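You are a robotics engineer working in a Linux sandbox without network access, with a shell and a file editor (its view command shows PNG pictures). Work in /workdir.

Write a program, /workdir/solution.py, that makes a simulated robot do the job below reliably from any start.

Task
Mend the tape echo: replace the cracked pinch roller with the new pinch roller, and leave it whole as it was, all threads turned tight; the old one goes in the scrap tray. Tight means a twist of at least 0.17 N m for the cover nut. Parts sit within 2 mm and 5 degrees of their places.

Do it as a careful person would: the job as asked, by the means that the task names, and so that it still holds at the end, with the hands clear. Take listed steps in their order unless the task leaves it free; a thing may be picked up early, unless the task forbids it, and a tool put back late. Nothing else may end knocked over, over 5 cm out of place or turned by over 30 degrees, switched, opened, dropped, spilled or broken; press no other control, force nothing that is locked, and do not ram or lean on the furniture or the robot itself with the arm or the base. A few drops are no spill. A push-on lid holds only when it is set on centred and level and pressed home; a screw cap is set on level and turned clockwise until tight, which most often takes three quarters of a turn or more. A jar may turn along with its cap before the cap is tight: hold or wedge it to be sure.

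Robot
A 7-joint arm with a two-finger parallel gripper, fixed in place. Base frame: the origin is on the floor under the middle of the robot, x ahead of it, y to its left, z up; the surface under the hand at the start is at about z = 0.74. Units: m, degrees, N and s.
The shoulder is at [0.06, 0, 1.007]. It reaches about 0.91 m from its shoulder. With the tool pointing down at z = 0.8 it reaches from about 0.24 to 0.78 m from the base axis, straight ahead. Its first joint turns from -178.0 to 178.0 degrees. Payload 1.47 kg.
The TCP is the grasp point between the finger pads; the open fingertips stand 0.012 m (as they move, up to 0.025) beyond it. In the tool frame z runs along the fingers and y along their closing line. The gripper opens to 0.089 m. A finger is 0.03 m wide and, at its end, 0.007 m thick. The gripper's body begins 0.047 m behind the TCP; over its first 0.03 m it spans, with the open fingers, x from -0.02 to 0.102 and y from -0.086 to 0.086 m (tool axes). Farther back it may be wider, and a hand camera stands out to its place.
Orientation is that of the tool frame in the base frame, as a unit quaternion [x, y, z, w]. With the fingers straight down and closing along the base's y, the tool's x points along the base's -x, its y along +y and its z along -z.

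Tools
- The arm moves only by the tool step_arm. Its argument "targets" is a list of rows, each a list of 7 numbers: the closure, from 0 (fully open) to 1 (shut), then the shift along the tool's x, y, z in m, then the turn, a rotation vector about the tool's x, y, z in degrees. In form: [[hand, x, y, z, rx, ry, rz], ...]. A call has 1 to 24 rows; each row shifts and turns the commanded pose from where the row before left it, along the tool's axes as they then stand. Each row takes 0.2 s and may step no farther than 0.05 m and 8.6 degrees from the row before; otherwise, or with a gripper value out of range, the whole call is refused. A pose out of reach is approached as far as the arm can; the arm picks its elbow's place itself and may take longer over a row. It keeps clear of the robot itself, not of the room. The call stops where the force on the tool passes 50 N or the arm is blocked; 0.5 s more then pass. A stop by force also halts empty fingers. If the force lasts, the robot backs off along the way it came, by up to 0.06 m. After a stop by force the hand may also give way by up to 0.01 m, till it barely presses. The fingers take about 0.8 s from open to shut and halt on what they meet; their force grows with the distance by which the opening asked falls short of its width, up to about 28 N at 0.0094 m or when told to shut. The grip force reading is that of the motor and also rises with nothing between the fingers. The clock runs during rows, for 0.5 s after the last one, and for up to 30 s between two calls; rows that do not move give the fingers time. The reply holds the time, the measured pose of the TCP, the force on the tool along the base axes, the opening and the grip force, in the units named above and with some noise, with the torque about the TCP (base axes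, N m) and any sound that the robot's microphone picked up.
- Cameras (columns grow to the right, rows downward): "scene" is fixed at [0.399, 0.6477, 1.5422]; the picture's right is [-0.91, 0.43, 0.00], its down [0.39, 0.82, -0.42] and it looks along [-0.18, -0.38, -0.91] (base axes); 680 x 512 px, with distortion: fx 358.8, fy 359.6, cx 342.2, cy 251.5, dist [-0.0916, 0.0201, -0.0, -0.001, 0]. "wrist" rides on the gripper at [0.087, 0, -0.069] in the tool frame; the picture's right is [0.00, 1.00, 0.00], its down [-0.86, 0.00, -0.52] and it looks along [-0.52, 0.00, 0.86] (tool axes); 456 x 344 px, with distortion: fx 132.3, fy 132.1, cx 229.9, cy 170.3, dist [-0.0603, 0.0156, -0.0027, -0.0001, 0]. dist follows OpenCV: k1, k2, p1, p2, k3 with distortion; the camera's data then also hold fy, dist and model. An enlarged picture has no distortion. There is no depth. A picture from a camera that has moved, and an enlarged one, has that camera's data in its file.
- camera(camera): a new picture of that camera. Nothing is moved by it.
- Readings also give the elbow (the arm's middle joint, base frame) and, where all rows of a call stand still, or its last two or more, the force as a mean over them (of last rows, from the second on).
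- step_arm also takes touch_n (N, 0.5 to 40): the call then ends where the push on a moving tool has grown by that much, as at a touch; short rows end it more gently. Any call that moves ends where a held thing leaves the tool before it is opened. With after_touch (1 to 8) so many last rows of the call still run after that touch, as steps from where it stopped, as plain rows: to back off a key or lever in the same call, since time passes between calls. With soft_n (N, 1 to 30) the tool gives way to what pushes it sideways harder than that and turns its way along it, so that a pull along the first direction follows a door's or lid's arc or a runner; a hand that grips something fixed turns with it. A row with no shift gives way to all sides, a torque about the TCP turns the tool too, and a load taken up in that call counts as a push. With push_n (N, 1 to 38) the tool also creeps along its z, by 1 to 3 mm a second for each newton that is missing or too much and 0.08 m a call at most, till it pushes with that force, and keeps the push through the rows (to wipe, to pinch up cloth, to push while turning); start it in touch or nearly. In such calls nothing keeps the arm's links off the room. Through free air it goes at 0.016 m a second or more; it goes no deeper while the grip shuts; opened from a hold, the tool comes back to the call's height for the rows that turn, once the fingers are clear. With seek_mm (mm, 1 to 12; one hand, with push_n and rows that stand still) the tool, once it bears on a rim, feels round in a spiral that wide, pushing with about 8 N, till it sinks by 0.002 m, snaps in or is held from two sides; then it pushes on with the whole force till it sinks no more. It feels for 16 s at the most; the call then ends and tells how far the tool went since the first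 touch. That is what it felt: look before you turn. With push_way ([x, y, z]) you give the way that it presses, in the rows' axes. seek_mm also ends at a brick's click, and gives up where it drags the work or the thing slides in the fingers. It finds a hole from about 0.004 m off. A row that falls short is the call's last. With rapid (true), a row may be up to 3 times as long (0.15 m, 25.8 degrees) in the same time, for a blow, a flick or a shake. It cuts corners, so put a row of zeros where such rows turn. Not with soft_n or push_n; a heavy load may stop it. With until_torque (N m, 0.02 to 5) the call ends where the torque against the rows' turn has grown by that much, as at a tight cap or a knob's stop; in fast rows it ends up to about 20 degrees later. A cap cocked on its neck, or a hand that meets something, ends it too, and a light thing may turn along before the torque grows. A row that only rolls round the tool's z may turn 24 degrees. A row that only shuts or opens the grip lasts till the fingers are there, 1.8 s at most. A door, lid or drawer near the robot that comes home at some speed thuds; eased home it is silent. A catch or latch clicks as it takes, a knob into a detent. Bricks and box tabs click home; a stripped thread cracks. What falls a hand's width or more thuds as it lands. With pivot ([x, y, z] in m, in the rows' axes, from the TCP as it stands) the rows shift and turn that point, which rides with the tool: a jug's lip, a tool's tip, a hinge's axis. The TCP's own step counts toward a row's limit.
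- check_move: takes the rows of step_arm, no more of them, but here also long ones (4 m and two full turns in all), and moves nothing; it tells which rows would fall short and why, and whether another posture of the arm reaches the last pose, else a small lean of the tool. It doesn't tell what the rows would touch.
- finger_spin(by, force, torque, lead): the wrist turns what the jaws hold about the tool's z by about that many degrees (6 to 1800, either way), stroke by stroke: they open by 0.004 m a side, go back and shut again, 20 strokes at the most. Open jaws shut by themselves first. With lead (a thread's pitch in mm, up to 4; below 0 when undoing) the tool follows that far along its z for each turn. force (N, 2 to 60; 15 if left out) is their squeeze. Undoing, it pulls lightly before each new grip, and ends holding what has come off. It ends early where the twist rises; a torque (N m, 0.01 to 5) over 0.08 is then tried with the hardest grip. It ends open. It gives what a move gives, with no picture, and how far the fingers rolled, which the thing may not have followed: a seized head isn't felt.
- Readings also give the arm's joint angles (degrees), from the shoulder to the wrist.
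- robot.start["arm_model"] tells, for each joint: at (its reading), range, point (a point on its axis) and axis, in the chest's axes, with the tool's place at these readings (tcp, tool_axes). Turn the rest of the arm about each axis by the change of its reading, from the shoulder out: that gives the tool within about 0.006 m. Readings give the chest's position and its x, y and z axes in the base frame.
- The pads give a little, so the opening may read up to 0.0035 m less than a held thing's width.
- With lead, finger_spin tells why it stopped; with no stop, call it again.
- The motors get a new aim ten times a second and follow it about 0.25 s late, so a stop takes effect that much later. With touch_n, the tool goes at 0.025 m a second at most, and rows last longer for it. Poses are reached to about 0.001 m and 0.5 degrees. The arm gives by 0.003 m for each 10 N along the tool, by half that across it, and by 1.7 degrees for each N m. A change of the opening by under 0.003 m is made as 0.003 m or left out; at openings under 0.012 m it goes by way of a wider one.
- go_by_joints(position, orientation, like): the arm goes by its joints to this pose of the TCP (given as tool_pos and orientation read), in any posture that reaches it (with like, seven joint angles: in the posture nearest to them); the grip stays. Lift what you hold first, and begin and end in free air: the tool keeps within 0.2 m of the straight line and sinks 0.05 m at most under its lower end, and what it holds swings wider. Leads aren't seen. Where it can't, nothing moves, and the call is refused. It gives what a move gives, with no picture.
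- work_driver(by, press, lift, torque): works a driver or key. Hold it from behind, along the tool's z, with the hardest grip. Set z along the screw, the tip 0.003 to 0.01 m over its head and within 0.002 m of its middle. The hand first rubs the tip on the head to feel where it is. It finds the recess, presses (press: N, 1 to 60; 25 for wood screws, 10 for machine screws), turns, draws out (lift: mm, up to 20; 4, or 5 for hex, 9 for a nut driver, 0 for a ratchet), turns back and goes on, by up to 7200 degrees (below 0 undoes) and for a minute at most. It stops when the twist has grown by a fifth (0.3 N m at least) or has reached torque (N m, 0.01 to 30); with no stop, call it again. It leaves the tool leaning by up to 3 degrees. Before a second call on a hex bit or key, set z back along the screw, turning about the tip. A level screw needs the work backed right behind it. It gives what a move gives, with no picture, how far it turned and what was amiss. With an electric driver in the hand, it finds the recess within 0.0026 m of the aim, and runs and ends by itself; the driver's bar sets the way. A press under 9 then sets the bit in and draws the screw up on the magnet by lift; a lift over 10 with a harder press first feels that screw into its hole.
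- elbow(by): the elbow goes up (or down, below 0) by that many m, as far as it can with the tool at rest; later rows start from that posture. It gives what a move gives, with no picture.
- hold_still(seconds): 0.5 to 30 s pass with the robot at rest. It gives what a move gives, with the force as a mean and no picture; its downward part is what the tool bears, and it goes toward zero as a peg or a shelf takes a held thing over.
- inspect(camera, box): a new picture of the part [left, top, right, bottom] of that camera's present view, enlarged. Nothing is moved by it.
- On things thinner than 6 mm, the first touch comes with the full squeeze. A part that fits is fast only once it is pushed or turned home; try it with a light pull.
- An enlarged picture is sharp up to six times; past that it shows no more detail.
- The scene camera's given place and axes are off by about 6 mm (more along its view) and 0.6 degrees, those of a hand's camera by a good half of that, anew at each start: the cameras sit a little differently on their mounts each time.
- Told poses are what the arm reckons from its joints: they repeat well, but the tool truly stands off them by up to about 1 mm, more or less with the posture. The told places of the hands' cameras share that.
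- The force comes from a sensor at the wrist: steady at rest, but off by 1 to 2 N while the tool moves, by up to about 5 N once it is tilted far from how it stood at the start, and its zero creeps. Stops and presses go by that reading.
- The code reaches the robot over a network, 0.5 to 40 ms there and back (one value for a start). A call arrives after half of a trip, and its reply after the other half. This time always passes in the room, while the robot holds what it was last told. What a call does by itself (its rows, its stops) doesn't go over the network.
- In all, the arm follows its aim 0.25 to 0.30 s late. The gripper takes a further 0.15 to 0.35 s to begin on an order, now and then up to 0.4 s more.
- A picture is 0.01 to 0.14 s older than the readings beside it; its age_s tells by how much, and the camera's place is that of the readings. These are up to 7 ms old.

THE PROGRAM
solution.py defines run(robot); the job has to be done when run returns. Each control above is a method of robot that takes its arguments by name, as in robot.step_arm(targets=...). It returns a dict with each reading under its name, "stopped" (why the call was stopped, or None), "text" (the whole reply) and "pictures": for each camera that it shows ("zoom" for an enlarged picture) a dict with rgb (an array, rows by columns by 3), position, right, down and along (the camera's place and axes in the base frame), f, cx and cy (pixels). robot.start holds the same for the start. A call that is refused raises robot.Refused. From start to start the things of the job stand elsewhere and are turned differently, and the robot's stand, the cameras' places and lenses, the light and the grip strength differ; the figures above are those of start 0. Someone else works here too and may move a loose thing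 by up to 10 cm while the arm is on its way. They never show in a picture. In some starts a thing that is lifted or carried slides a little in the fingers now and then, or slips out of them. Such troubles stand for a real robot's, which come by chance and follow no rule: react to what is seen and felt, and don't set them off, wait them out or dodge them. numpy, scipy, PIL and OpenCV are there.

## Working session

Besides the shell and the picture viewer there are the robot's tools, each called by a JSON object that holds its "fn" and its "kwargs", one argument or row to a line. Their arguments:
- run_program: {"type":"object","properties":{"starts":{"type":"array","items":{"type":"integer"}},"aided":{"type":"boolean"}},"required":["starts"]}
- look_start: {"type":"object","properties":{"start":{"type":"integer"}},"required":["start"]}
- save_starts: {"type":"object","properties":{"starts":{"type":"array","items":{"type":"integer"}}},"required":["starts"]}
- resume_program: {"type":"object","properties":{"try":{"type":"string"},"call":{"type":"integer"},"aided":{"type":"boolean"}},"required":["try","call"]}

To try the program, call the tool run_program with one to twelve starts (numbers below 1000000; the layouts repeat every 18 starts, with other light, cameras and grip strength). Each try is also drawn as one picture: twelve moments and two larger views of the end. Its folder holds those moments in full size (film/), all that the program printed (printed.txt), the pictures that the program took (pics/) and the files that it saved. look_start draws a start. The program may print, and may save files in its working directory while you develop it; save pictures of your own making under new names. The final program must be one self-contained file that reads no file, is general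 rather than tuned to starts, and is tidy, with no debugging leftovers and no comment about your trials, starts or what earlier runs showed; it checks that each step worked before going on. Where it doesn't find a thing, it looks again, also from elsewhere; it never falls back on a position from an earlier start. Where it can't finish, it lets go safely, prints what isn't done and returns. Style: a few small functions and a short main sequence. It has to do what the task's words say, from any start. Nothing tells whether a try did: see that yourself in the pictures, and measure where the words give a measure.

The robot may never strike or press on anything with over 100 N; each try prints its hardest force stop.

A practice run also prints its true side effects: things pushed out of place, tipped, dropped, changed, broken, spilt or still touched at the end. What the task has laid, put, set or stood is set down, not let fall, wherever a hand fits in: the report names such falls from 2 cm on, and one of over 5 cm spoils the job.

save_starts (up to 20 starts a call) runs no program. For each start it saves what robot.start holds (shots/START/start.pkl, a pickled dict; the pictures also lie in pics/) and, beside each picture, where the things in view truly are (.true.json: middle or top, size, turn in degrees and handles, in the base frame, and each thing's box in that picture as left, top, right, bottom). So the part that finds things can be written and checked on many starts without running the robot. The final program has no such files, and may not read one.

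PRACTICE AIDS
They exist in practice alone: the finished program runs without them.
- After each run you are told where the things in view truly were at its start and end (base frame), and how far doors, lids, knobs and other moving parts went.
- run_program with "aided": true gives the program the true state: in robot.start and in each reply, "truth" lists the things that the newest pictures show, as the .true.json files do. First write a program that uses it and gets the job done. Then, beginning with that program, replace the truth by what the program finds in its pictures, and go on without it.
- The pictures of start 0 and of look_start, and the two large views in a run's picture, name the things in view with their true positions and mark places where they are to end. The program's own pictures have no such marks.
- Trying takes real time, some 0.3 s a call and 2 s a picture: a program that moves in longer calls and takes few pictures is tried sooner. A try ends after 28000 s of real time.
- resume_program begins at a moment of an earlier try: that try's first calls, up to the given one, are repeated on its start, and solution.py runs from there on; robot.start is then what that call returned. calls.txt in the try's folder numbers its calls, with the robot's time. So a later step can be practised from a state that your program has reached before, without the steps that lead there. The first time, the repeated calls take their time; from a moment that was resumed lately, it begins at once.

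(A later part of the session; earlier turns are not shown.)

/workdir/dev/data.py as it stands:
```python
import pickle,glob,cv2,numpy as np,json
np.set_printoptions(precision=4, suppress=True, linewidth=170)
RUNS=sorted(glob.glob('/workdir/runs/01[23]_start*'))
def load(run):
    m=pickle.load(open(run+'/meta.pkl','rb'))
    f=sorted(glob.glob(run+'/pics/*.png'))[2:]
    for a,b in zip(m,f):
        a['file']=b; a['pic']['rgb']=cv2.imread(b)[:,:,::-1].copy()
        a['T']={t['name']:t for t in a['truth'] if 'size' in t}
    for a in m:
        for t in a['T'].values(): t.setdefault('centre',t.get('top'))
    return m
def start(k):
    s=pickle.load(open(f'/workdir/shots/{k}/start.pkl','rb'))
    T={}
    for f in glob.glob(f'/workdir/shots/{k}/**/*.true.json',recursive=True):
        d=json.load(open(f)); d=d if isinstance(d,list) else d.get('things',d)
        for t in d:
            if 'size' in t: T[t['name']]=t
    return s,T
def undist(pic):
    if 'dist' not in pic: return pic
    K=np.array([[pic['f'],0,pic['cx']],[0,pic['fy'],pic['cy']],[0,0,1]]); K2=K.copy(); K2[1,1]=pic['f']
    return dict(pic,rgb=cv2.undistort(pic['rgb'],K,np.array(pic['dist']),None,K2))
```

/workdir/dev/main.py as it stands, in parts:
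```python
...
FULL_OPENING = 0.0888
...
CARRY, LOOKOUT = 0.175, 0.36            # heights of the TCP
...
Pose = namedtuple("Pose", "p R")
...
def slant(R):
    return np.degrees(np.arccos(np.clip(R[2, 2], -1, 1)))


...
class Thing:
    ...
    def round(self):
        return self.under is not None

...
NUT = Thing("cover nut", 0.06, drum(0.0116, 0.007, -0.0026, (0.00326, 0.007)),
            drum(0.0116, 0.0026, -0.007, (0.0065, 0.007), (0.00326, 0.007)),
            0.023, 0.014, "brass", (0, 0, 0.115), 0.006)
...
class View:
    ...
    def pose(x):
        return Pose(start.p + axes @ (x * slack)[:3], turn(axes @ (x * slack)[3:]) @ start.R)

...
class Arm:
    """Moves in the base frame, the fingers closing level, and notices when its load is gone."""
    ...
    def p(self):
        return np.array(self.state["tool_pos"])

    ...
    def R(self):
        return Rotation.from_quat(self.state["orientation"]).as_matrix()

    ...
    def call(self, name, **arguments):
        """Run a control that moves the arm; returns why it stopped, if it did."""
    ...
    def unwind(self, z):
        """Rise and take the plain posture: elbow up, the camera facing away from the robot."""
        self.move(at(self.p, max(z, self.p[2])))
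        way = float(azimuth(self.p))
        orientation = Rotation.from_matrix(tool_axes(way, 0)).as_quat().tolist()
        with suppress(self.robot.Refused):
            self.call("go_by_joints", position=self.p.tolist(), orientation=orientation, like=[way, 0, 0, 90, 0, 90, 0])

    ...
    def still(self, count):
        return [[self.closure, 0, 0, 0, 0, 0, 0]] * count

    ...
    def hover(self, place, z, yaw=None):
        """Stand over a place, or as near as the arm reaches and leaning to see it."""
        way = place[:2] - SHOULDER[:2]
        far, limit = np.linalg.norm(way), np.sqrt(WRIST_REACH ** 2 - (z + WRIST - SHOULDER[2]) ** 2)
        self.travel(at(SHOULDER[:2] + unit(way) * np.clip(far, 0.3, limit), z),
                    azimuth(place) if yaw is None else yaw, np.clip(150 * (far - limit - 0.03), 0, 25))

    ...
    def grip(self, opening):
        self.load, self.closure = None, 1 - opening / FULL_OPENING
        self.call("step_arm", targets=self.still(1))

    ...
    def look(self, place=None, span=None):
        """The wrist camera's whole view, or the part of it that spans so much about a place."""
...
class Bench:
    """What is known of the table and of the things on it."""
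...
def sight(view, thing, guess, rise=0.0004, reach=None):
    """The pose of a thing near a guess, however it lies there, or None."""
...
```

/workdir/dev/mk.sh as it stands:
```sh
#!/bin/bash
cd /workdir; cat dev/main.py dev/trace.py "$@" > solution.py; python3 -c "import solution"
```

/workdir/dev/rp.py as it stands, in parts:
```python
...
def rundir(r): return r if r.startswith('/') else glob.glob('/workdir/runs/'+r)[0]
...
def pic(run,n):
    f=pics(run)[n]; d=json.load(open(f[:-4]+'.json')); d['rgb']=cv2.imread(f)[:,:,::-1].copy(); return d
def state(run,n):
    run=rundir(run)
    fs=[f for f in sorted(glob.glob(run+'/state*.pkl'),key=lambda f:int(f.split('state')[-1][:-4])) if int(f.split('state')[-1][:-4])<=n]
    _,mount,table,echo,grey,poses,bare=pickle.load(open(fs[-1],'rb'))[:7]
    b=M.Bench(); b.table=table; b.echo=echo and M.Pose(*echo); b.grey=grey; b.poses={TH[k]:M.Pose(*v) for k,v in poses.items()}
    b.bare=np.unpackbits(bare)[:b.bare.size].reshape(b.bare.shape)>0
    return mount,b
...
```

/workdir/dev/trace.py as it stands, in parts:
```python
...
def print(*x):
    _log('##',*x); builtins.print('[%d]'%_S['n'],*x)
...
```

```bash
cd /workdir; sed -n '/===== .* put_back new/,$p' runs/015_start0/log.txt | cut -c1-230
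```

```text
===== 157 put_back new roller t 398.4
   see #159 new roller q 0.40 [0.5551 0.1868 0.7494] slant 19.7 yaw 16.1 err [ 307.1 -319.2    2.4] tilt 0
  159 examine new roller NOT SEEN
  168 suspects new roller [array([0.5566, 0.1858, 0.7468]), array([0.1716, 0.5258, 0.7468]), array([0.2491, 0.5058, 0.7468]), array([0.4316, 0.4633, 0.8348])]
   see #169 new roller q 0.70 [0.5553 0.1853 0.7468] slant 8.7 yaw 28.4 err [ 307.3 -320.7   -0.2] tilt 0
   see #170 new roller q 0.51 [0.1723 0.5227 0.7468] slant 6.9 yaw 113.2 err [-75.7  16.7  -0.2] tilt 0
   see #171 new roller q 0.82 [0.2478 0.5047 0.7468] slant 0.7 yaw 68.3 err [-0.2 -1.3 -0.2] tilt 0
   see #172 new roller q 0.47 [0.4393 0.4599 0.8396] slant 87.4 yaw 177.1 err [191.3 -46.1  92.6] tilt 0
   see #175 new roller q 0.70 [0.5562 0.183  0.7504] slant 35.1 yaw 78.5 err [ 308.2 -323.     3.4] tilt 0
  175 examine new roller ok
  180 best_stance new roller at [0.5562 0.183  0.7504] rel -58 lean 0 gap 0.001
   see #184 new roller q 0.44 [0.5573 0.1822 0.745 ] slant 4.7 yaw -108.5 err [ 309.3 -323.8   -2. ] tilt 0
  184 examine new roller NOT SEEN
## Setback: the new roller does not lie as it did
   see #188 new roller q 0.55 [0.5565 0.1863 0.7451] slant 8.5 yaw -143.6 err [ 308.5 -319.7   -1.9] tilt 0
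  188 examine new roller ok
  192 best_stance new roller at [0.5565 0.1863 0.7451] rel -139 lean 0 gap -0.000
   see #196 new roller q 0.46 [0.567  0.1821 0.7496] slant 73.7 yaw 153.5 err [ 319.  -323.9    2.6] tilt 0
  196 examine new roller NOT SEEN
## Setback: the new roller does not lie as it did
   see #200 new roller q 0.57 [0.5555 0.1866 0.7435] slant 8.4 yaw -120.7 err [ 307.5 -319.4   -3.5] tilt 0
  200 examine new roller ok
  204 best_stance new roller at [0.5555 0.1866 0.7435] rel -129 lean 0 gap -0.001
   see #208 new roller q 0.42 [0.5636 0.183  0.7419] slant 1.1 yaw 94.6 err [ 315.6 -323.    -5.1] tilt 0
  208 examine new roller NOT SEEN
## Setback: the new roller does not lie as it did
   see #212 new roller q 0.54 [0.5545 0.1867 0.7419] slant 8.7 yaw -109.7 err [ 306.5 -319.3   -5.1] tilt 0
  212 examine new roller ok
  216 best_stance new roller at [0.5545 0.1867 0.7419] rel -39 lean 0 gap -0.004
   see #220 new roller q 0.49 [0.5519 0.1794 0.7403] slant 3.7 yaw -44.0 err [ 303.9 -326.6   -6.7] tilt 0
  220 examine new roller ok
   221 step_arm {'touch_n': 5} t 495.6 [0.5532, 0.1817, 0.7819] F [0.3, 0.2, 0.7] w 0.0389 gf 0.4 stopped in row 5: the force on the tool changed by as much as was asked; th   
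## Setback: something is in the hand's way
   see #225 new roller q 0.45 [0.5521 0.1842 0.7433] slant 20.7 yaw 10.0 err [ 304.1 -321.8   -3.7] tilt 0
  225 examine new roller ok
  229 best_stance new roller at [0.5521 0.1842 0.7433] rel 10 lean 0 gap -0.012
   see #233 new roller q 0.32 [0.5453 0.1818 0.7462] slant 58.6 yaw 32.9 err [ 297.3 -324.2   -0.8] tilt 0
  233 examine new roller NOT SEEN
## Setback: the new roller does not lie as it did
   see #237 new roller q 0.43 [0.552  0.1839 0.7433] slant 21.1 yaw 15.4 err [ 304.  -322.1   -3.7] tilt 0
  237 examine new roller NOT SEEN
  246 suspects new roller [array([0.1722, 0.5267, 0.7468]), array([0.2472, 0.5042, 0.7468]), array([0.4322, 0.4642, 0.8348]), array([0.4172, 0.4767, 0.8158])]
   see #247 new roller q 0.47 [0.1767 0.5179 0.7532] slant 62.1 yaw 5.7 err [-71.3  11.9   6.2] tilt 0
   see #248 new roller q 0.81 [0.2477 0.5048 0.7468] slant 0.8 yaw 68.4 err [-0.3 -1.2 -0.2] tilt 0
   see #249 new roller q 0.42 [0.4364 0.4713 0.8395] slant 89.7 yaw -178.3 err [188.4 -34.7  92.5] tilt 0
   see #250 new roller q 0.44 [0.4248 0.4752 0.821 ] slant 97.8 yaw -56.2 err [176.8 -30.8  74. ] tilt 0
   see #253 new roller q 0.38 [0.1689 0.5264 0.7514] slant 91.0 yaw -178.5 err [-79.1  20.4   4.4] tilt 0
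  253 examine new roller NOT SEEN
   see #255 new roller q 0.82 [0.2468 0.5062 0.7466] slant 1.4 yaw 151.6 err [-1.2  0.2 -0.4] tilt 0
  255 examine new roller ok
  260 best_stance new roller at [0.2468 0.5062 0.7466] rel -0 lean 0 gap 0.028
   see #264 new roller q 0.80 [0.2464 0.506  0.7465] slant 0.6 yaw 124.4 err [-1.6  0.  -0.5] tilt 0
  264 examine new roller ok
   see #270 new roller q 0.73 [0.2444 0.5067 0.896 ] slant 0.5 yaw 143.8 err [-1.6  0.7 -1. ] tilt 2
  270 check_hold True [-0.5 -1.6 20.1] tilt 0.0
   see #272 tape echo q 0.87 [0.4269 0.4377 0.7397] slant 0.0 yaw -77.9 
   see #273 new roller q 0.67 [0.4294 0.3873 0.8939] slant 0.2 yaw -94.2 err [-1.6  1.3 -1.1] tilt 1
  273 check_hold True [-2.2 -1.6 20. ] tilt -0.0
   276 step_arm {'touch_n': 2.5} t 564.1 [0.435, 0.3862, 0.8638] F [0.2, -0.1, 0.6] w 0.0213 gf 27.6 stopped in row 5: the force on the tool changed by as much as was asked; th   
   277 step_arm {'push_n': 6, 'seek_mm': 3} t 579.7 [0.4325, 0.3869, 0.8425] F [1.1, -0.1, 0.1] w 0.0213 gf 28.1 stopped in row 4: it sank and bears again, or is held from two sides; the c   
   278 step_arm {'touch_n': 2.5} t 580.7 [0.4325, 0.3869, 0.8425] F [1.2, 0.3, -0.2] w 0.0213 gf 27.9 stopped in row 2: the force on the tool changed by as much as was asked; th   
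   see #282 new roller q 0.72 [0.4314 0.3875 0.8229] slant 0.1 yaw 143.0 err [-0.6  0.5 -0.1] tilt 0
  282 examine new roller ok
===== 282 press_on roller cap t 585.4
   see #284 roller cap q 0.74 [0.1685 0.5286 0.7453] slant 0.5 yaw -160.1 err [-0.5  0.6  0.3] tilt 0
  284 examine roller cap ok
  288 best_stance roller cap at [0.1685 0.5286 0.7453] rel -2 lean 0 gap 0.036
   see #292 roller cap q 0.80 [0.1682 0.5283 0.7453] slant 0.9 yaw 138.9 err [-0.8  0.3  0.3] tilt 0
  292 examine roller cap ok
   see #298 roller cap q 0.79 [0.1659 0.5285 0.8939] slant 0.4 yaw 25.2 err [-1.1  0.5 -0.1] tilt 1
  298 check_hold True [ 0.8 -1.6 21.1] tilt 0.2
   see #300 tape echo q 0.89 [0.4269 0.4377 0.7397] slant 0.0 yaw -77.9 
   see #301 roller cap q 0.43 [0.4313 0.3877 0.8951] slant 1.0 yaw 179.5 err [-1.7 -0.3  0.1] tilt 1
  301 check_hold True [-1.  -0.6 21.2] tilt -0.5
   304 step_arm {'touch_n': 2.5} t 617.2 [0.4323, 0.3867, 0.8587] F [0.7, 0.2, -0.2] w 0.0189 gf 27.7 stopped in row 15: the force on the tool changed by as much as was asked; t   
   309 step_arm {'touch_n': 2.5} t 624.4 [0.4316, 0.3874, 0.8669] F [0.7, 0.1, 0.1] w 0.0 gf 22.1 stopped in row 8: the force on the tool changed by as much as was asked; th   
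  309 touch_top 0.8426 vs 0.8428
   310 step_arm {'push_n': 14, 'soft_n': 2} t 626.5 [0.4312, 0.3874, 0.8653] F [-1.7, -2.9, 14.8] w 0.0 gf 22.3  snap  
   see #315 roller cap q 0.75 [0.4312 0.3876 0.8358] slant 1.0 yaw -169.0 err [-1.8  0.6 -0.2] tilt 0
  315 examine roller cap ok
===== 315 put_back head cover t 632.8
   see #317 tape echo q 0.68 [0.4266 0.4376 0.7398] slant 0.0 yaw -77.9 
   see #318 head cover q 0.61 [0.4951 0.4524 0.835 ] slant 0.2 yaw 102.5 err [-0.9  1.4  0. ] tilt 0
  318 examine head cover ok
   see #323 head cover q 0.93 [0.495  0.4525 0.8356] slant 0.5 yaw 102.3 err [-1.   1.5  0.6] tilt 0
  323 examine head cover ok
   see #329 head cover q 0.51 [0.4937 0.4543 0.8943] slant 0.5 yaw 102.6 err [-1.3  2.3  1.3] tilt 0
   see #329 head cover q 0.66 [0.4943 0.4529 0.8931] slant 0.2 yaw 102.4 err [-0.7  0.9  0.1] tilt 0
  329 check_hold True [-0.1 -0.8 21.5] tilt 0.2
   see #331 head cover q 0.70 [0.4258 0.4363 0.8927] slant 0.2 yaw 102.3 err [-1.2  0.3 -0.3] tilt 0
   see #331 head cover q 0.70 [0.4258 0.4363 0.8927] slant 0.2 yaw 102.3 err [-1.2  0.3 -0.3] tilt 0
  331 check_hold True [-0.4 -1.  21.5] tilt 0.1
   334 step_arm {'touch_n': 2.5} t 659.6 [0.4277, 0.4384, 0.8485] F [0.8, 0.2, -1.2] w 0.0559 gf 28.0 stopped in row 15: the force on the tool changed by as much as was asked; t   
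   see #338 head cover q 0.77 [0.4263 0.4388 0.8291] slant 1.5 yaw -77.5 err [-1.7  0.8  2.1] tilt 0
  338 examine head cover ok
===== 338 screw_on cover nut t 664.1
   see #340 cover nut q 0.77 [0.4652 0.2399 0.7467] slant 2.2 yaw 32.0 err [-1.8  0.9 -0.3] tilt 0
  340 examine cover nut ok
  344 best_stance cover nut at [0.4652 0.2399 0.7467] rel 101 lean 0 gap 0.029
   see #348 cover nut q 0.64 [0.4652 0.2407 0.7463] slant 1.7 yaw -65.6 err [-1.8  1.7 -0.7] tilt 0
  348 examine cover nut ok
   see #354 cover nut q 0.54 [0.4653 0.2397 0.8951] slant 0.8 yaw -71.6 err [-0.7  0.7  0.1] tilt 1
  354 check_hold True [ 1.2  0.3 20.6] tilt -2.8
   see #356 tape echo q 0.65 [0.4267 0.4378 0.7397] slant 0.0 yaw -77.8 
   see #357 cover nut q 0.72 [0.4274 0.4394 0.8947] slant 3.4 yaw -159.4 err [-1.6  1.4 -0.3] tilt 0
  357 check_hold True [ 1.8 -1.3 20.6] tilt -3.2
   360 step_arm {'touch_n': 2.5} t 697.8 [0.4264, 0.4366, 0.8814] F [0.5, 0.6, -0.7] w 0.024 gf 27.2 stopped in row 15: the force on the tool changed by as much as was asked; t   
   361 finger_spin {'by': 1080, 'lead': 1.0, 'torque': 0.28} t 762.6 [0.4289, 0.4371, 0.8758] F [0.6, 0.0, -0.9] w 0.0365 gf 0.1   1020.0 [51.2, 26.2, -2.4, 96.8, 3.3, 59.3, 156.4]
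   362 finger_spin {'by': 1080, 'lead': 1.0, 'torque': 0.28} t 825.7 [0.429, 0.4374, 0.8737] F [0.0, -0.1, -0.6] w 0.0343 gf 0.2   900.0 [53.3, 26.7, -4.9, 96.3, 4.8, 59.8, 156.0]
   363 finger_spin {'by': 1080, 'lead': 1.0, 'torque': 0.28} t 860.5 [0.4295, 0.4385, 0.8736] F [0.2, 0.5, -1.4] w 0.0343 gf 0.1 the twist at the wrist rose to the torque asked for  221.0 [29.7, 28.2, 23.2, 96.8, -9.9, 59.2, -9.7]
   364 finger_spin {'by': 1080, 'lead': 1.0, 'torque': 0.28} t 872.3 [0.4295, 0.4389, 0.8736] F [0.5, 0.5, -1.5] w 0.0343 gf 0.1 the twist at the wrist rose to the torque asked for  1.0 [30.6, 27.9, 22.6, 97.1, -10.7, 58.9, -7.3]
   369 step_arm {'touch_n': 2.5} t 881.0 [0.4283, 0.4407, 0.8863] F [-0.1, 0.3, -0.3] w 0.0 gf 20.6 stopped in row 14: the force on the tool changed by as much as was asked; t   
  369 touch_top 0.8620 vs 0.8648
===== 370 stand_clear t 882.9
## The tape echo is mended.
```

```bash
cd /workdir && sed -n '/===== .* lay_aside cover nut/,$p' runs/015_start1/log.txt | cut -c1-230
```

```text
===== 53 lay_aside cover nut t 72.2
   see #56 tape echo q 0.66 [ 0.425  -0.0635  0.741 ] slant 0.0 yaw -105.8 
   see #57 cover nut q 0.69 [ 0.4246 -0.0637  0.8558] slant 1.5 yaw -17.5 err [ 0.6 -1.7  0.8] tilt 0
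  57 examine cover nut ok
   see #62 cover nut q 0.69 [ 0.4245 -0.0636  0.8556] slant 1.4 yaw -22.3 err [ 0.5 -1.6  0.6] tilt 0
  62 examine cover nut ok
   65 finger_spin {'by': -1800, 'lead': -1.0, 'torque': 0.6} t 152.5 [0.4239, -0.063, 0.8785] F [0.1, -0.3, -0.1] w 0.036 gf 0.1   -880.0 [5.7, -12.4, -15.7, 145.4, -3.6, 46.4, -151.5]
   66 finger_spin {'by': -1800, 'lead': -1.0, 'torque': 0.6} t 227.9 [0.4243, -0.0627, 0.8809] F [0.1, 0.0, 0.4] w 0.036 gf 0.1   -910.0 [11.1, -12.5, -20.8, 144.5, -5.7, 47.9, -159.6]
   67 finger_spin {'by': -1800, 'lead': -1.0, 'torque': 0.6} t 273.6 [0.4247, -0.0627, 0.8871] F [-0.1, -0.2, -0.1] w 0.0239 gf 27.9 it has come off its thread and is still held  -540.0 [11.5, -13.2, -20.8, 144.0, -6.6, 49.0, -158
   70 step_arm {} t 280.8 [0.4737, -0.0073, 0.9162] F [-0.1, 0.3, 0.1] w 0.0 gf 22.5 stopped in row 6: the held thing left the tool; the commanded pose is now t   
## Setback: the cover nut has left the fingers
   see #72 tape echo q 0.68 [ 0.4248 -0.0643  0.741 ] slant 0.0 yaw -105.8 
   see #73 cover nut q 0.15 [ 0.4809 -0.0177  0.8197] slant 119.7 yaw -26.7 err [ 25.9   7.3 -35.3] tilt 0
  73 examine cover nut NOT SEEN
  82 suspects cover nut [array([ 0.4439, -0.307 ,  0.7477]), array([ 0.4989, -0.3195,  0.7477]), array([ 0.4664, -0.317 ,  0.7477]), array([ 0.4989, -0.3195,  0.7477]), array([ 0.5039, -0.3245,  0.7522]), array([ 0.4539, -0.027 , 
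   see #83 cover nut q 0.70 [ 0.4524 -0.3152  0.7541] slant 125.8 yaw 84.8 err [  -2.6 -290.2 -100.9] tilt 0
   see #84 cover nut q 0.67 [ 0.4997 -0.3136  0.7541] slant 125.2 yaw 83.7 err [  44.7 -288.6 -100.9] tilt 0
   see #85 cover nut q 0.84 [ 0.4675 -0.3168  0.7541] slant 125.8 yaw 83.5 err [  12.5 -291.8 -100.9] tilt 0
   see #86 cover nut q 0.67 [ 0.4997 -0.3136  0.7541] slant 125.3 yaw 83.6 err [  44.7 -288.6 -100.9] tilt 0
   see #87 cover nut q 0.49 [ 0.5035 -0.321   0.7524] slant 91.4 yaw -7.0 err [  48.5 -296.  -102.6] tilt 0
   see #88 cover nut q 0.89 [ 0.4564 -0.0263  0.8557] slant 1.6 yaw -32.1 err [ 1.4 -1.3  0.7] tilt 0
   see #89 cover nut q 0.66 [ 0.4444 -0.3077  0.7541] slant 125.2 yaw 83.8 err [ -10.6 -282.7 -100.9] tilt 0
   see #90 cover nut q 0.84 [ 0.4675 -0.3168  0.7541] slant 125.8 yaw 83.6 err [  12.5 -291.8 -100.9] tilt 0
   see #93 cover nut q 0.52 [ 0.4595 -0.325   0.7524] slant 91.3 yaw -96.2 err [   4.5 -300.  -102.6] tilt 0
  93 examine cover nut NOT SEEN
   see #95 cover nut q 0.53 [ 0.502  -0.3097  0.7524] slant 87.8 yaw 83.2 err [  47.  -284.7 -102.6] tilt 0
  95 examine cover nut ok
  100 best_stance cover nut at [ 0.502  -0.3097  0.7524] rel -118 lean 0 gap -0.008
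   see #104 cover nut q 0.52 [ 0.5024 -0.3201  0.7523] slant 89.1 yaw -6.0 err [  47.4 -295.1 -102.7] tilt 0
  104 examine cover nut NOT SEEN
## Setback: the cover nut does not lie as it did
   see #108 cover nut q 0.24 [ 0.5007 -0.3068  0.7526] slant 86.2 yaw -99.7 err [  45.7 -281.8 -102.4] tilt 0
  108 examine cover nut NOT SEEN
  117 suspects cover nut [array([ 0.4573, -0.0293,  0.8557]), array([0.4173, 0.0907, 0.7477]), array([0.4398, 0.0207, 0.8132]), array([ 0.4873, -0.3118,  0.7477]), array([0.4173, 0.0882, 0.7522]), array([ 0.4573, -0.0293,  0.8602]
   see #118 cover nut q 0.83 [ 0.4566 -0.0283  0.8557] slant 0.3 yaw -45.6 err [ 1.6 -3.3  0.7] tilt 0
   see #119 cover nut q 0.53 [0.4182 0.0872 0.7477] slant 174.2 yaw -32.5 err [ -36.8  112.2 -107.3] tilt 0
   see #120 cover nut q 0.49 [0.4407 0.0179 0.8132] slant 171.4 yaw -67.1 err [-14.3  42.9 -41.8] tilt 0
   see #121 cover nut q 0.59 [ 0.4883 -0.3058  0.7523] slant 90.6 yaw -98.3 err [  33.3 -280.8 -102.7] tilt 0
   see #122 cover nut q 0.53 [0.4183 0.0871 0.7477] slant 174.9 yaw -36.9 err [ -36.7  112.1 -107.3] tilt 0
   see #123 cover nut q 0.82 [ 0.4566 -0.0284  0.8557] slant 0.2 yaw -50.9 err [ 1.6 -3.4  0.7] tilt 0
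   see #124 cover nut q 0.64 [ 0.4592 -0.3263  0.7525] slant 92.3 yaw -95.7 err [   4.2 -301.3 -102.5] tilt 0
   see #125 cover nut q 0.47 [0.4418 0.0183 0.8132] slant 170.3 yaw -40.1 err [-13.2  43.3 -41.8] tilt 0
   see #128 cover nut q 0.84 [ 0.4563 -0.0255  0.8557] slant 1.8 yaw -55.2 err [ 1.3 -0.5  0.7] tilt 0
  128 examine cover nut ok
  133 best_stance cover nut at [ 0.4563 -0.0255  0.8557] rel -4 lean 0 gap 0.146
   see #137 cover nut q 0.67 [ 0.4559 -0.0264  0.8554] slant 2.0 yaw -13.8 err [ 0.9 -1.4  0.4] tilt 0
  137 examine cover nut ok
   see #145 cover nut q 0.66 [ 0.6071 -0.1691  0.8956] slant 1.4 yaw -24.3 err [ 0.1 -1.1 -0.4] tilt 1
  145 check_hold True [-0.2  1.2 20. ] tilt 1.5
  147 best_stance cover nut at [0.592  0.148  0.7477] rel -4 lean 1 gap 0.046
   148 step_arm {} t 380.7 [0.5913, 0.1378, 0.9149] F [0.1, 0.3, 0.2] w 0.0 gf 22.7 stopped in row 10: the held thing left the tool; the commanded pose is now  thud  
## Setback: the cover nut has left the fingers
   see #150 cover nut q 0.15 [0.5958 0.1458 0.7542] slant 59.2 yaw 171.8 err [-45.2  91.8   7.2] tilt 0
  150 examine cover nut NOT SEEN
  159 suspects cover nut [array([0.6427, 0.0515, 0.7477]), array([ 0.4427, -0.3085,  0.7477]), array([0.6427, 0.0515, 0.7477]), array([0.6427, 0.0515, 0.7477]), array([0.6377, 0.049 , 0.7522]), array([ 0.4427, -0.3135,  0.7522]), 
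   see #160 cover nut q 0.90 [0.6421 0.0518 0.7477] slant 9.9 yaw 68.8 err [ 1.1 -2.2  0.7] tilt 0
   see #161 cover nut q 0.39 [ 0.4435 -0.3126  0.7528] slant 144.0 yaw 89.5 err [-197.5 -366.6    5.8] tilt 0
   see #162 cover nut q 0.89 [0.6421 0.0518 0.7477] slant 9.8 yaw 68.8 err [ 1.1 -2.2  0.7] tilt 0
   see #163 cover nut q 0.89 [0.6421 0.0518 0.7477] slant 9.9 yaw 68.8 err [ 1.1 -2.2  0.7] tilt 0
   see #164 cover nut q 0.90 [0.6421 0.0517 0.7477] slant 10.0 yaw 69.7 err [ 1.1 -2.3  0.7] tilt 0
   see #165 cover nut q 0.59 [ 0.4428 -0.323   0.7542] slant 121.2 yaw 65.6 err [-198.2 -377.     7.2] tilt 0
   see #166 cover nut q 0.90 [0.6421 0.0517 0.7477] slant 10.0 yaw 69.6 err [ 1.1 -2.3  0.7] tilt 0
   see #167 cover nut q 0.90 [0.6421 0.0518 0.7477] slant 10.0 yaw 69.7 err [ 1.1 -2.2  0.7] tilt 0
   see #170 cover nut q 0.86 [0.6412 0.053  0.7458] slant 8.0 yaw 31.5 err [ 0.2 -1.  -1.2] tilt 0
  170 examine cover nut ok
  175 best_stance cover nut at [0.6412 0.053  0.7458] rel -35 lean 0 gap 0.002
   see #179 cover nut q 0.53 [0.6403 0.0513 0.7445] slant 2.2 yaw 92.3 err [-0.7 -2.7 -2.5] tilt 0
  179 examine cover nut ok
   180 step_arm {'touch_n': 5} t 416.8 [0.6414, 0.0526, 0.798] F [-0.3, 0.1, 0.5] w 0.0388 gf 0.1 stopped in row 4: the force on the tool changed by as much as was asked; th   
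## Setback: something is in the hand's way
   see #184 cover nut q 0.72 [0.6396 0.0522 0.7476] slant 20.5 yaw 8.3 err [-1.4 -1.8  0.6] tilt 0
  184 examine cover nut ok
  188 best_stance cover nut at [0.6396 0.0522 0.7476] rel -3 lean 0 gap 0.001
   191 step_arm {'touch_n': 5} t 433.6 [0.6392, 0.0525, 0.8128] F [-0.3, 0.1, 0.2] w 0.0388 gf 0.1 stopped in row 19: the force on the tool changed by as much as was asked; t   
## Setback: something is in the hand's way
   see #195 cover nut q 0.71 [0.6399 0.0522 0.7476] slant 20.5 yaw 9.6 err [-1.1 -1.8  0.6] tilt 0
  195 examine cover nut ok
  199 best_stance cover nut at [0.6399 0.0522 0.7476] rel -4 lean 0 gap 0.001
   202 step_arm {'touch_n': 5} t 449.2 [0.6411, 0.052, 0.8135] F [-0.6, 0.7, 0.8] w 0.0388 gf 0.0 stopped in row 19: the force on the tool changed by as much as was asked; t   
## Setback: something is in the hand's way
===== 202 stand_clear t 449.2
## Not done: unscrew the cover nut; lift the head cover off; pull the roller cap off; put the cracked roller in the scrap tray; fit the new roller; press the roller cap on; put the head cover back; screw the cover nut tight
```

```bash
cd /workdir/dev && cat > u4.py <<'EOF'
from rp import *
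from main import *
run='015_start0'
rec=pickle.load(open(rundir(run)+'/rec.pkl','rb'))
d=json.load(open(rundir(run)+'/pics/000_wrist.json')); R0=np.diag([-1.,1,-1]); p0=np.array([0.1506,0.4311,1.1102])
E=(np.array(d['position'])-p0)@R0; S=np.array([d[k] for k in('right','down','along')])@R0
for n in (270,273,298,301,329,331,354,357):
    d=pic(run,n); A=np.array([d[k] for k in('right','down','along')]); R=A.T@S; p=np.array(d['position'])-R@E
    r=[x for x in rec if x[0]==n]
    print(n,r[0][1],p,((r[0][2]-p)@R*1000).round(1),'%.2f'%r[0][4],((r[-1][2]-p)@R*1000).round(1),'%.2f'%r[-1][4],'slant',round(180-slant(R),1),d['age_s'])
EOF
python3 u4.py; python3 rp.py 015_start1 5 320 85 88 160 170 179 184 >/dev/null; cp a.png b.png; python3 rp.py 015_start0 5 320 169 171 270 273 298 301 354 357 272 338; cp a.png c.png; python3 - <<'EOF'
import cv2,numpy as np,glob
a=cv2.imread('/workdir/dev/b.png'); c=cv2.imread('/workdir/dev/c.png')
f=sorted(glob.glob('/workdir/runs/015_start1/film/*'))
print(f)
s=cv2.resize(cv2.imread(f[-3]),(640,482)); m=cv2.resize(cv2.imread('/workdir/runs/015_start1/map188.png'),(640,457))
o=np.zeros((a.shape[0]//2*3+c.shape[0],1600,3),'u1'); o[:a.shape[0]]=a; h=a.shape[0]//2
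o[h:h+482,320:960]=s; o[h:h+457,960:]=m; o[-c.shape[0]:]=c
cv2.imwrite('/workdir/dev/a.png',o)
EOF
```

```text
270 new roller [0.2435 0.507  0.916 ] [ 0.1  0.8 20. ] 0.73 [-0.3  0.8 20.4] 0.75 slant 0.8 0.028
273 new roller [0.4292 0.3881 0.9139] [ 0.1  0.8 20. ] 0.67 [ 0.2  0.8 19.9] 0.67 slant 0.8 0.035
298 roller cap [0.1649 0.5275 0.9152] [ 1.2  0.9 21.3] 0.79 [ 1.   0.9 21.5] 0.79 slant 0.6 0.051
301 roller cap [0.4295 0.3893 0.9163] [ 1.3  1.8 21.2] 0.43 [-1.6  1.1 25.2] 0.49 slant 0.9 0.054
329 head cover [0.4935 0.4525 0.9146] [ 1.7  0.6 20.3] 0.51 [ 0.2  0.8 21.5] 0.66 slant 0.0 0.033
331 head cover [0.425  0.4364 0.9144] [-0.3  0.8 21.7] 0.70 [-0.3  0.8 21.7] 0.70 slant 0.7 0.021
354 cover nut [0.4647 0.2441 0.9148] [ 4.3  0.9 19.8] 0.54 [ 4.1  0.9 20.3] 0.71 slant 0.8 0.042
357 cover nut [0.4235 0.4394 0.9154] [ 3.7  0.9 20.7] 0.72 [ 3.7  0.9 20.7] 0.73 slant 0.7 0.027
['/workdir/runs/015_start1/film/00_0s.png', '/workdir/runs/015_start1/film/01_11s.png', '/workdir/runs/015_start1/film/02_32s.png', '/workdir/runs/015_start1/film/03_42s.png', '/workdir/runs/015_start1/film/04_58s.png', '/workdir/runs/015_start1/film/05_75s.png', '/workdir/runs/015_start1/film/06_152s.png', '/workdir/runs/015_start1/film/07_274s.png', '/workdir/runs/015_start1/film/08_321s.png', '/workdir/runs/015_start1/film/09_357s.png', '/workdir/runs/015_start1/film/10_422s.png', '/workdir/runs/015_start1/film/11_458s.png']
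```

View /workdir/dev/a.png

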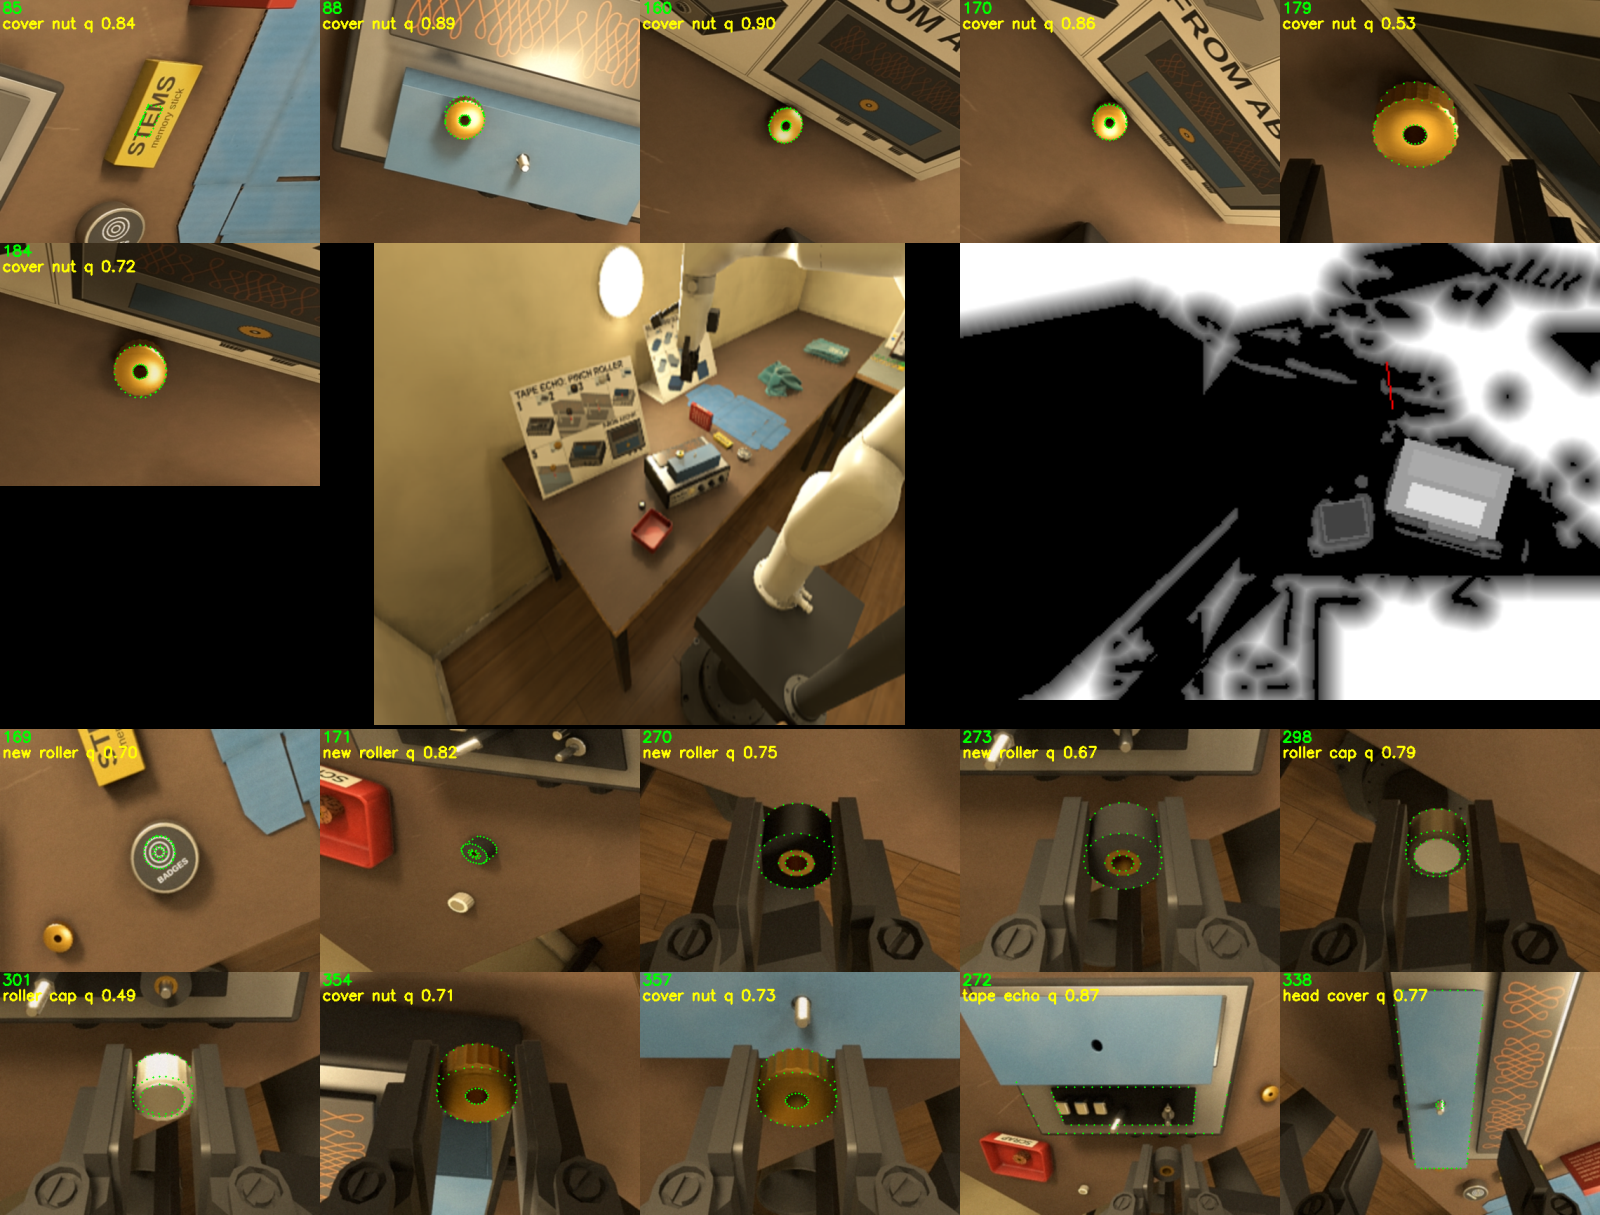

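```bash
cd /workdir/dev && cat > u5.py <<'EOF'
from data import *
from scipy.spatial.transform import Rotation
m=load(RUNS[0]); print(m[0].keys()); print({k:v for k,v in m[0].items() if k not in('pic','truth','T')})
s,_=start(1); w=s['pictures']['wrist']; R0=Rotation.from_quat(s['orientation']).as_matrix(); p0=np.array(s['tool_pos'])
E=(np.array(w['position'])-p0)@R0; S=np.array([w[k] for k in('right','down','along')])@R0; print(E,S)
for a in m[:30]:
    d=a['pic']; A=np.array([d[k] for k in('right','down','along')]); R=A.T@S; p=np.array(d['position'])-R@E
    if 'p' in a: print(a.get('tag'),((p-a['p'])@R*1000).round(1))
EOF
python3 u5.py; cd ..; python3 - <<'EOF'
import pickle
for k in (0,1,2):
    s=pickle.load(open(f'/workdir/shots/{k}/start.pkl','rb')); w=s['pictures']['wrist']; print(s['tool_pos'],s['orientation'],w['position'],w['right'],w['down'])
EOF
cat runs/015_start0/pics/000_wrist.json
```

```text
dict_keys(['tag', 'pic', 'truth', 'tool', 'R', 'w', 'j', 'file', 'T'])
{'tag': 'survey', 'tool': array([ 0.4246, -0.0622,  1.0996]), 'R': array([[ 0.9855, -0.1695,  0.0015],
       [-0.1694, -0.9855, -0.0062],
       [ 0.0025,  0.0058, -1.    ]]), 'w': 0.0888, 'j': [-7.3, -20.7, -1.7, 115.8, -1.0, 84.8, 1.0], 'file': '/workdir/runs/012_start1/pics/004_wrist.png'}
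[ 0.0859 -0.0014 -0.0691] [[-0.      1.      0.0012]
 [-0.8572  0.0006 -0.5149]
 [-0.5149 -0.0011  0.8572]]
[0.1506, 0.4311, 1.1102] [0.0, 1.0, 0.0, 0.0] [0.0627 0.4323 1.1794] [ 9.0e-04  1.0e+00 -1.7e-03] [8.563e-01 2.000e-04 5.164e-01]
[0.2738, -0.2727, 1.0634] [-0.001, 1.0, 0.002, 0.001] [ 0.1878 -0.2745  1.1323] [-0.002   1.      0.0028] [8.562e-01 3.000e-04 5.166e-01]
[0.4308, 0.0689, 1.0757] [-0.001, 1.0, -0.001, 0.001] [0.3447 0.0698 1.1452] [-0.002   1.     -0.0036] [0.8548 0.0036 0.519 ]
{"position": [0.0627, 0.4323, 1.1794], "right": [0.0009, 1.0, -0.0017], "down": [0.8563, 0.0002, 0.5164], "along": [0.5164, -0.0019, -0.8563], "f": 132.3, "cx": 229.9, "cy": 170.3, "fy": 132.1, "dist": [-0.0603, 0.0156, -0.0027, -0.0001, 0], "model": "radial", "age_s": 0.034}
```

```bash
cd /workdir/dev && cat > u5.py <<'EOF'
from data import *
for run in RUNS[:2]:
    m=load(run)
    for a in m[:16]:
        d=a['pic']; A=np.array([d[k] for k in('right','down','along')]); 
        print(a['tag'],a['file'][-9:-4],((np.array(d['position'])-a['tool'])@a['R']*1000).round(1),(A@a['R'])[0])
EOF
python3 u5.py; cd ..; grep -n "def \|inspect\|camera" runs/012_start1/solution.py | head -40
```

```text
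survey wrist [ 87.8   1.3 -69.1] [-0.0017  1.0001 -0.0022]
tile _zoom [ 87.8   1.4 -69. ] [-0.002  1.    -0.002]
tile _zoom [ 87.8   1.5 -68.9] [-0.0025  1.     -0.0019]
tile _zoom [ 87.7   1.5 -68.9] [-0.0029  1.     -0.0017]
tile _zoom [ 87.7   1.5 -68.9] [-0.0034  1.0001 -0.0016]
tile _zoom [ 87.7   1.6 -69. ] [-0.0036  1.     -0.0015]
tile _zoom [ 87.8   1.6 -69.1] [-0.0036  1.     -0.001 ]
calib _zoom [ 87.5   1.7 -69. ] [-0.0006  1.     -0.0001]
cover _zoom [ 87.5   1.7 -69. ] [-0.0006  1.     -0.0001]
calib _zoom [ 87.9  -1.2 -69.4] [ 0.0007  1.     -0.0022]
cover _zoom [ 87.9  -1.2 -69.4] [ 0.0007  1.     -0.0022]
calib _zoom [ 87.9   1.2 -69.1] [-0.0003  1.     -0.0004]
calib _zoom [ 87.6   1.5 -69.2] [ 0.0007  1.     -0.0003]
calib _zoom [ 88.    1.6 -68.7] [-0.0009  1.      0.0002]
calib _zoom [ 85.1   1.  -69.1] [-0.0026  1.      0.0024]
cover _zoom [ 85.1   1.  -69.1] [-0.0026  1.      0.0024]
survey wrist [ 88.4  -1.3 -68.8] [-0.0011  1.      0.0002]
tile _zoom [ 88.4  -1.3 -68.8] [-0.0012  1.      0.0002]
tile _zoom [ 88.4  -1.2 -68.7] [-0.0015  1.      0.0003]
tile _zoom [ 88.4  -1.2 -68.7] [-0.0016  1.      0.0003]
tile _zoom [ 88.4  -1.2 -68.7] [-0.0018  1.      0.0004]
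tile _zoom [ 88.4  -1.2 -68.7] [-0.002   1.      0.0004]
tile _zoom [ 88.4  -1.1 -68.6] [-0.0021  1.      0.0004]
calib _zoom [ 88.1  -1.4 -69.2] [ 0.0002  1.0001 -0.0005]
cover _zoom [ 88.1  -1.4 -69.2] [ 0.0002  1.0001 -0.0005]
calib _zoom [ 85.4  -1.2 -69. ] [-0.0008  1.      0.0006]
cover _zoom [ 85.4  -1.2 -69. ] [-0.0008  1.      0.0006]
calib _zoom [ 88.2  -0.9 -69. ] [-0.0011  1.      0.0002]
calib _zoom [ 87.9  -1.3 -68.9] [-0.0008  1.      0.0001]
calib _zoom [ 88.2  -1.3 -69. ] [-0.0008  1.     -0.0007]
calib _zoom [ 88.    1.1 -68.9] [ 0.0001  1.     -0.0029]
cover _zoom [ 88.    1.1 -68.9] [ 0.0001  1.     -0.0029]
4:def down(yaw):
8:    def __init__(s,robot):
10:    def call(s,name,**k):
15:    def p(s): return np.array(s.r['tool_pos'])
17:    def R(s): return Rot.from_quat(s.r['orientation']).as_matrix()
18:    def rows(s,p,R,step=0.045,turn=8.):
27:    def move(s,p,R=None,step=0.045,**k):
35:    def hand(s,g,n=1):
38:    def show(s,tag):
41:    def look(s,box=None,cam='wrist'):
42:        r=s.call('camera',camera=cam) if box is None else s.call('inspect',camera=cam,box=[int(b) for b in box])
44:def truth(r,name):
47:def brief(r): print('   >>',' / '.join(l for l in r['text'].split('\n') if not l.startswith(('chest','elbow','orient','truth','joint angles'))))
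48:def tr(r,*names):
51:def cam_of(a):
53:def zoom_at(a,P,k=5):
57:def T(a,name):
61:def fine(a,p,R,n=4,tol=0.0003):
68:def inhand(a,name,k=4):
73:def gw(w): return 1-w/0.0888
75:def run(robot):
78:    def upd(r):
85:    def shot(tag,box=None,cam='wrist'):
90:    def zoom(tag,P,k):
94:    def held(name,tag='held'):
101:    def go(p,yaw):
124:    def boxd(q,t):
130:    def bestyaw(p):
139:    def setdown(p,w):
141:    def pick(name,y,w,dz,up):
150:    def fit(name,P,y,z0,z1,n):
```

```bash
cd /workdir/dev && cat > x1.py <<'EOF'

def run(robot):
    arm,bench=Arm(robot),Bench()
    arm.grip(FULL_OPENING); arm.unwind(1.1)
    nut=Pose(np.array([0.427,0.4377,0.8547]),np.eye(3))
    arm.hover(nut.p,0.74+CARRY)
    arm.mount=np.array([ 0.0018,0.0002,-0.0005,-0.0988,-0.0291,-0.1116])
    cmd=np.zeros(3); p0=None
    def show(tag):
        global p0
        v=arm.look(nut.p,0.06); pose=sight(v,NUT,nut)
        eye,A=v.told; R=arm.R; cam=eye-A.T@arm.sight@np.array([0.087,0,-0.069])
        if tag=='a': p0=arm.p.copy()
        builtins.print('%-6s cmd %s tcp %s camtcp %s nut %s j %s'%(tag,(cmd*1e3).round(1),((arm.p-p0)@R*1e3).round(1),((cam-p0)@R*1e3).round(1),((pose.p-nut.p)@R*1e3).round(1),arm.state['joint angles']))
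    show('a')
    r=robot.inspect(camera='wrist',box=[0,0,100,75]); builtins.print(list(r.keys()))
    for d in ((5,0,0),(-5,0,0),(-5,0,0),(5,0,0),(0,5,0),(0,-5,0),(0,-5,0),(0,5,0),(0,0,5),(0,0,-5),(1,0,0),(-1,0,0),(-1,0,0),(0,0,0)):
        d=np.array(d)/1000; cmd=cmd+d
        arm.call('step_arm',targets=[[0,*d,0,0,0]]+arm.still(2)); show(str(tuple((d*1000).astype(int).tolist())).replace(' ',''))
    arm.call('hold_still',seconds=2); show('hold')
    arm.grip(0.04); show('grip')
    arm.grip(0.0); show('shut')
    arm.grip(0.0888); show('open')
    builtins.print(arm.state['text'])
EOF
./mk.sh dev/x1.py
```

```text
(no output)
```

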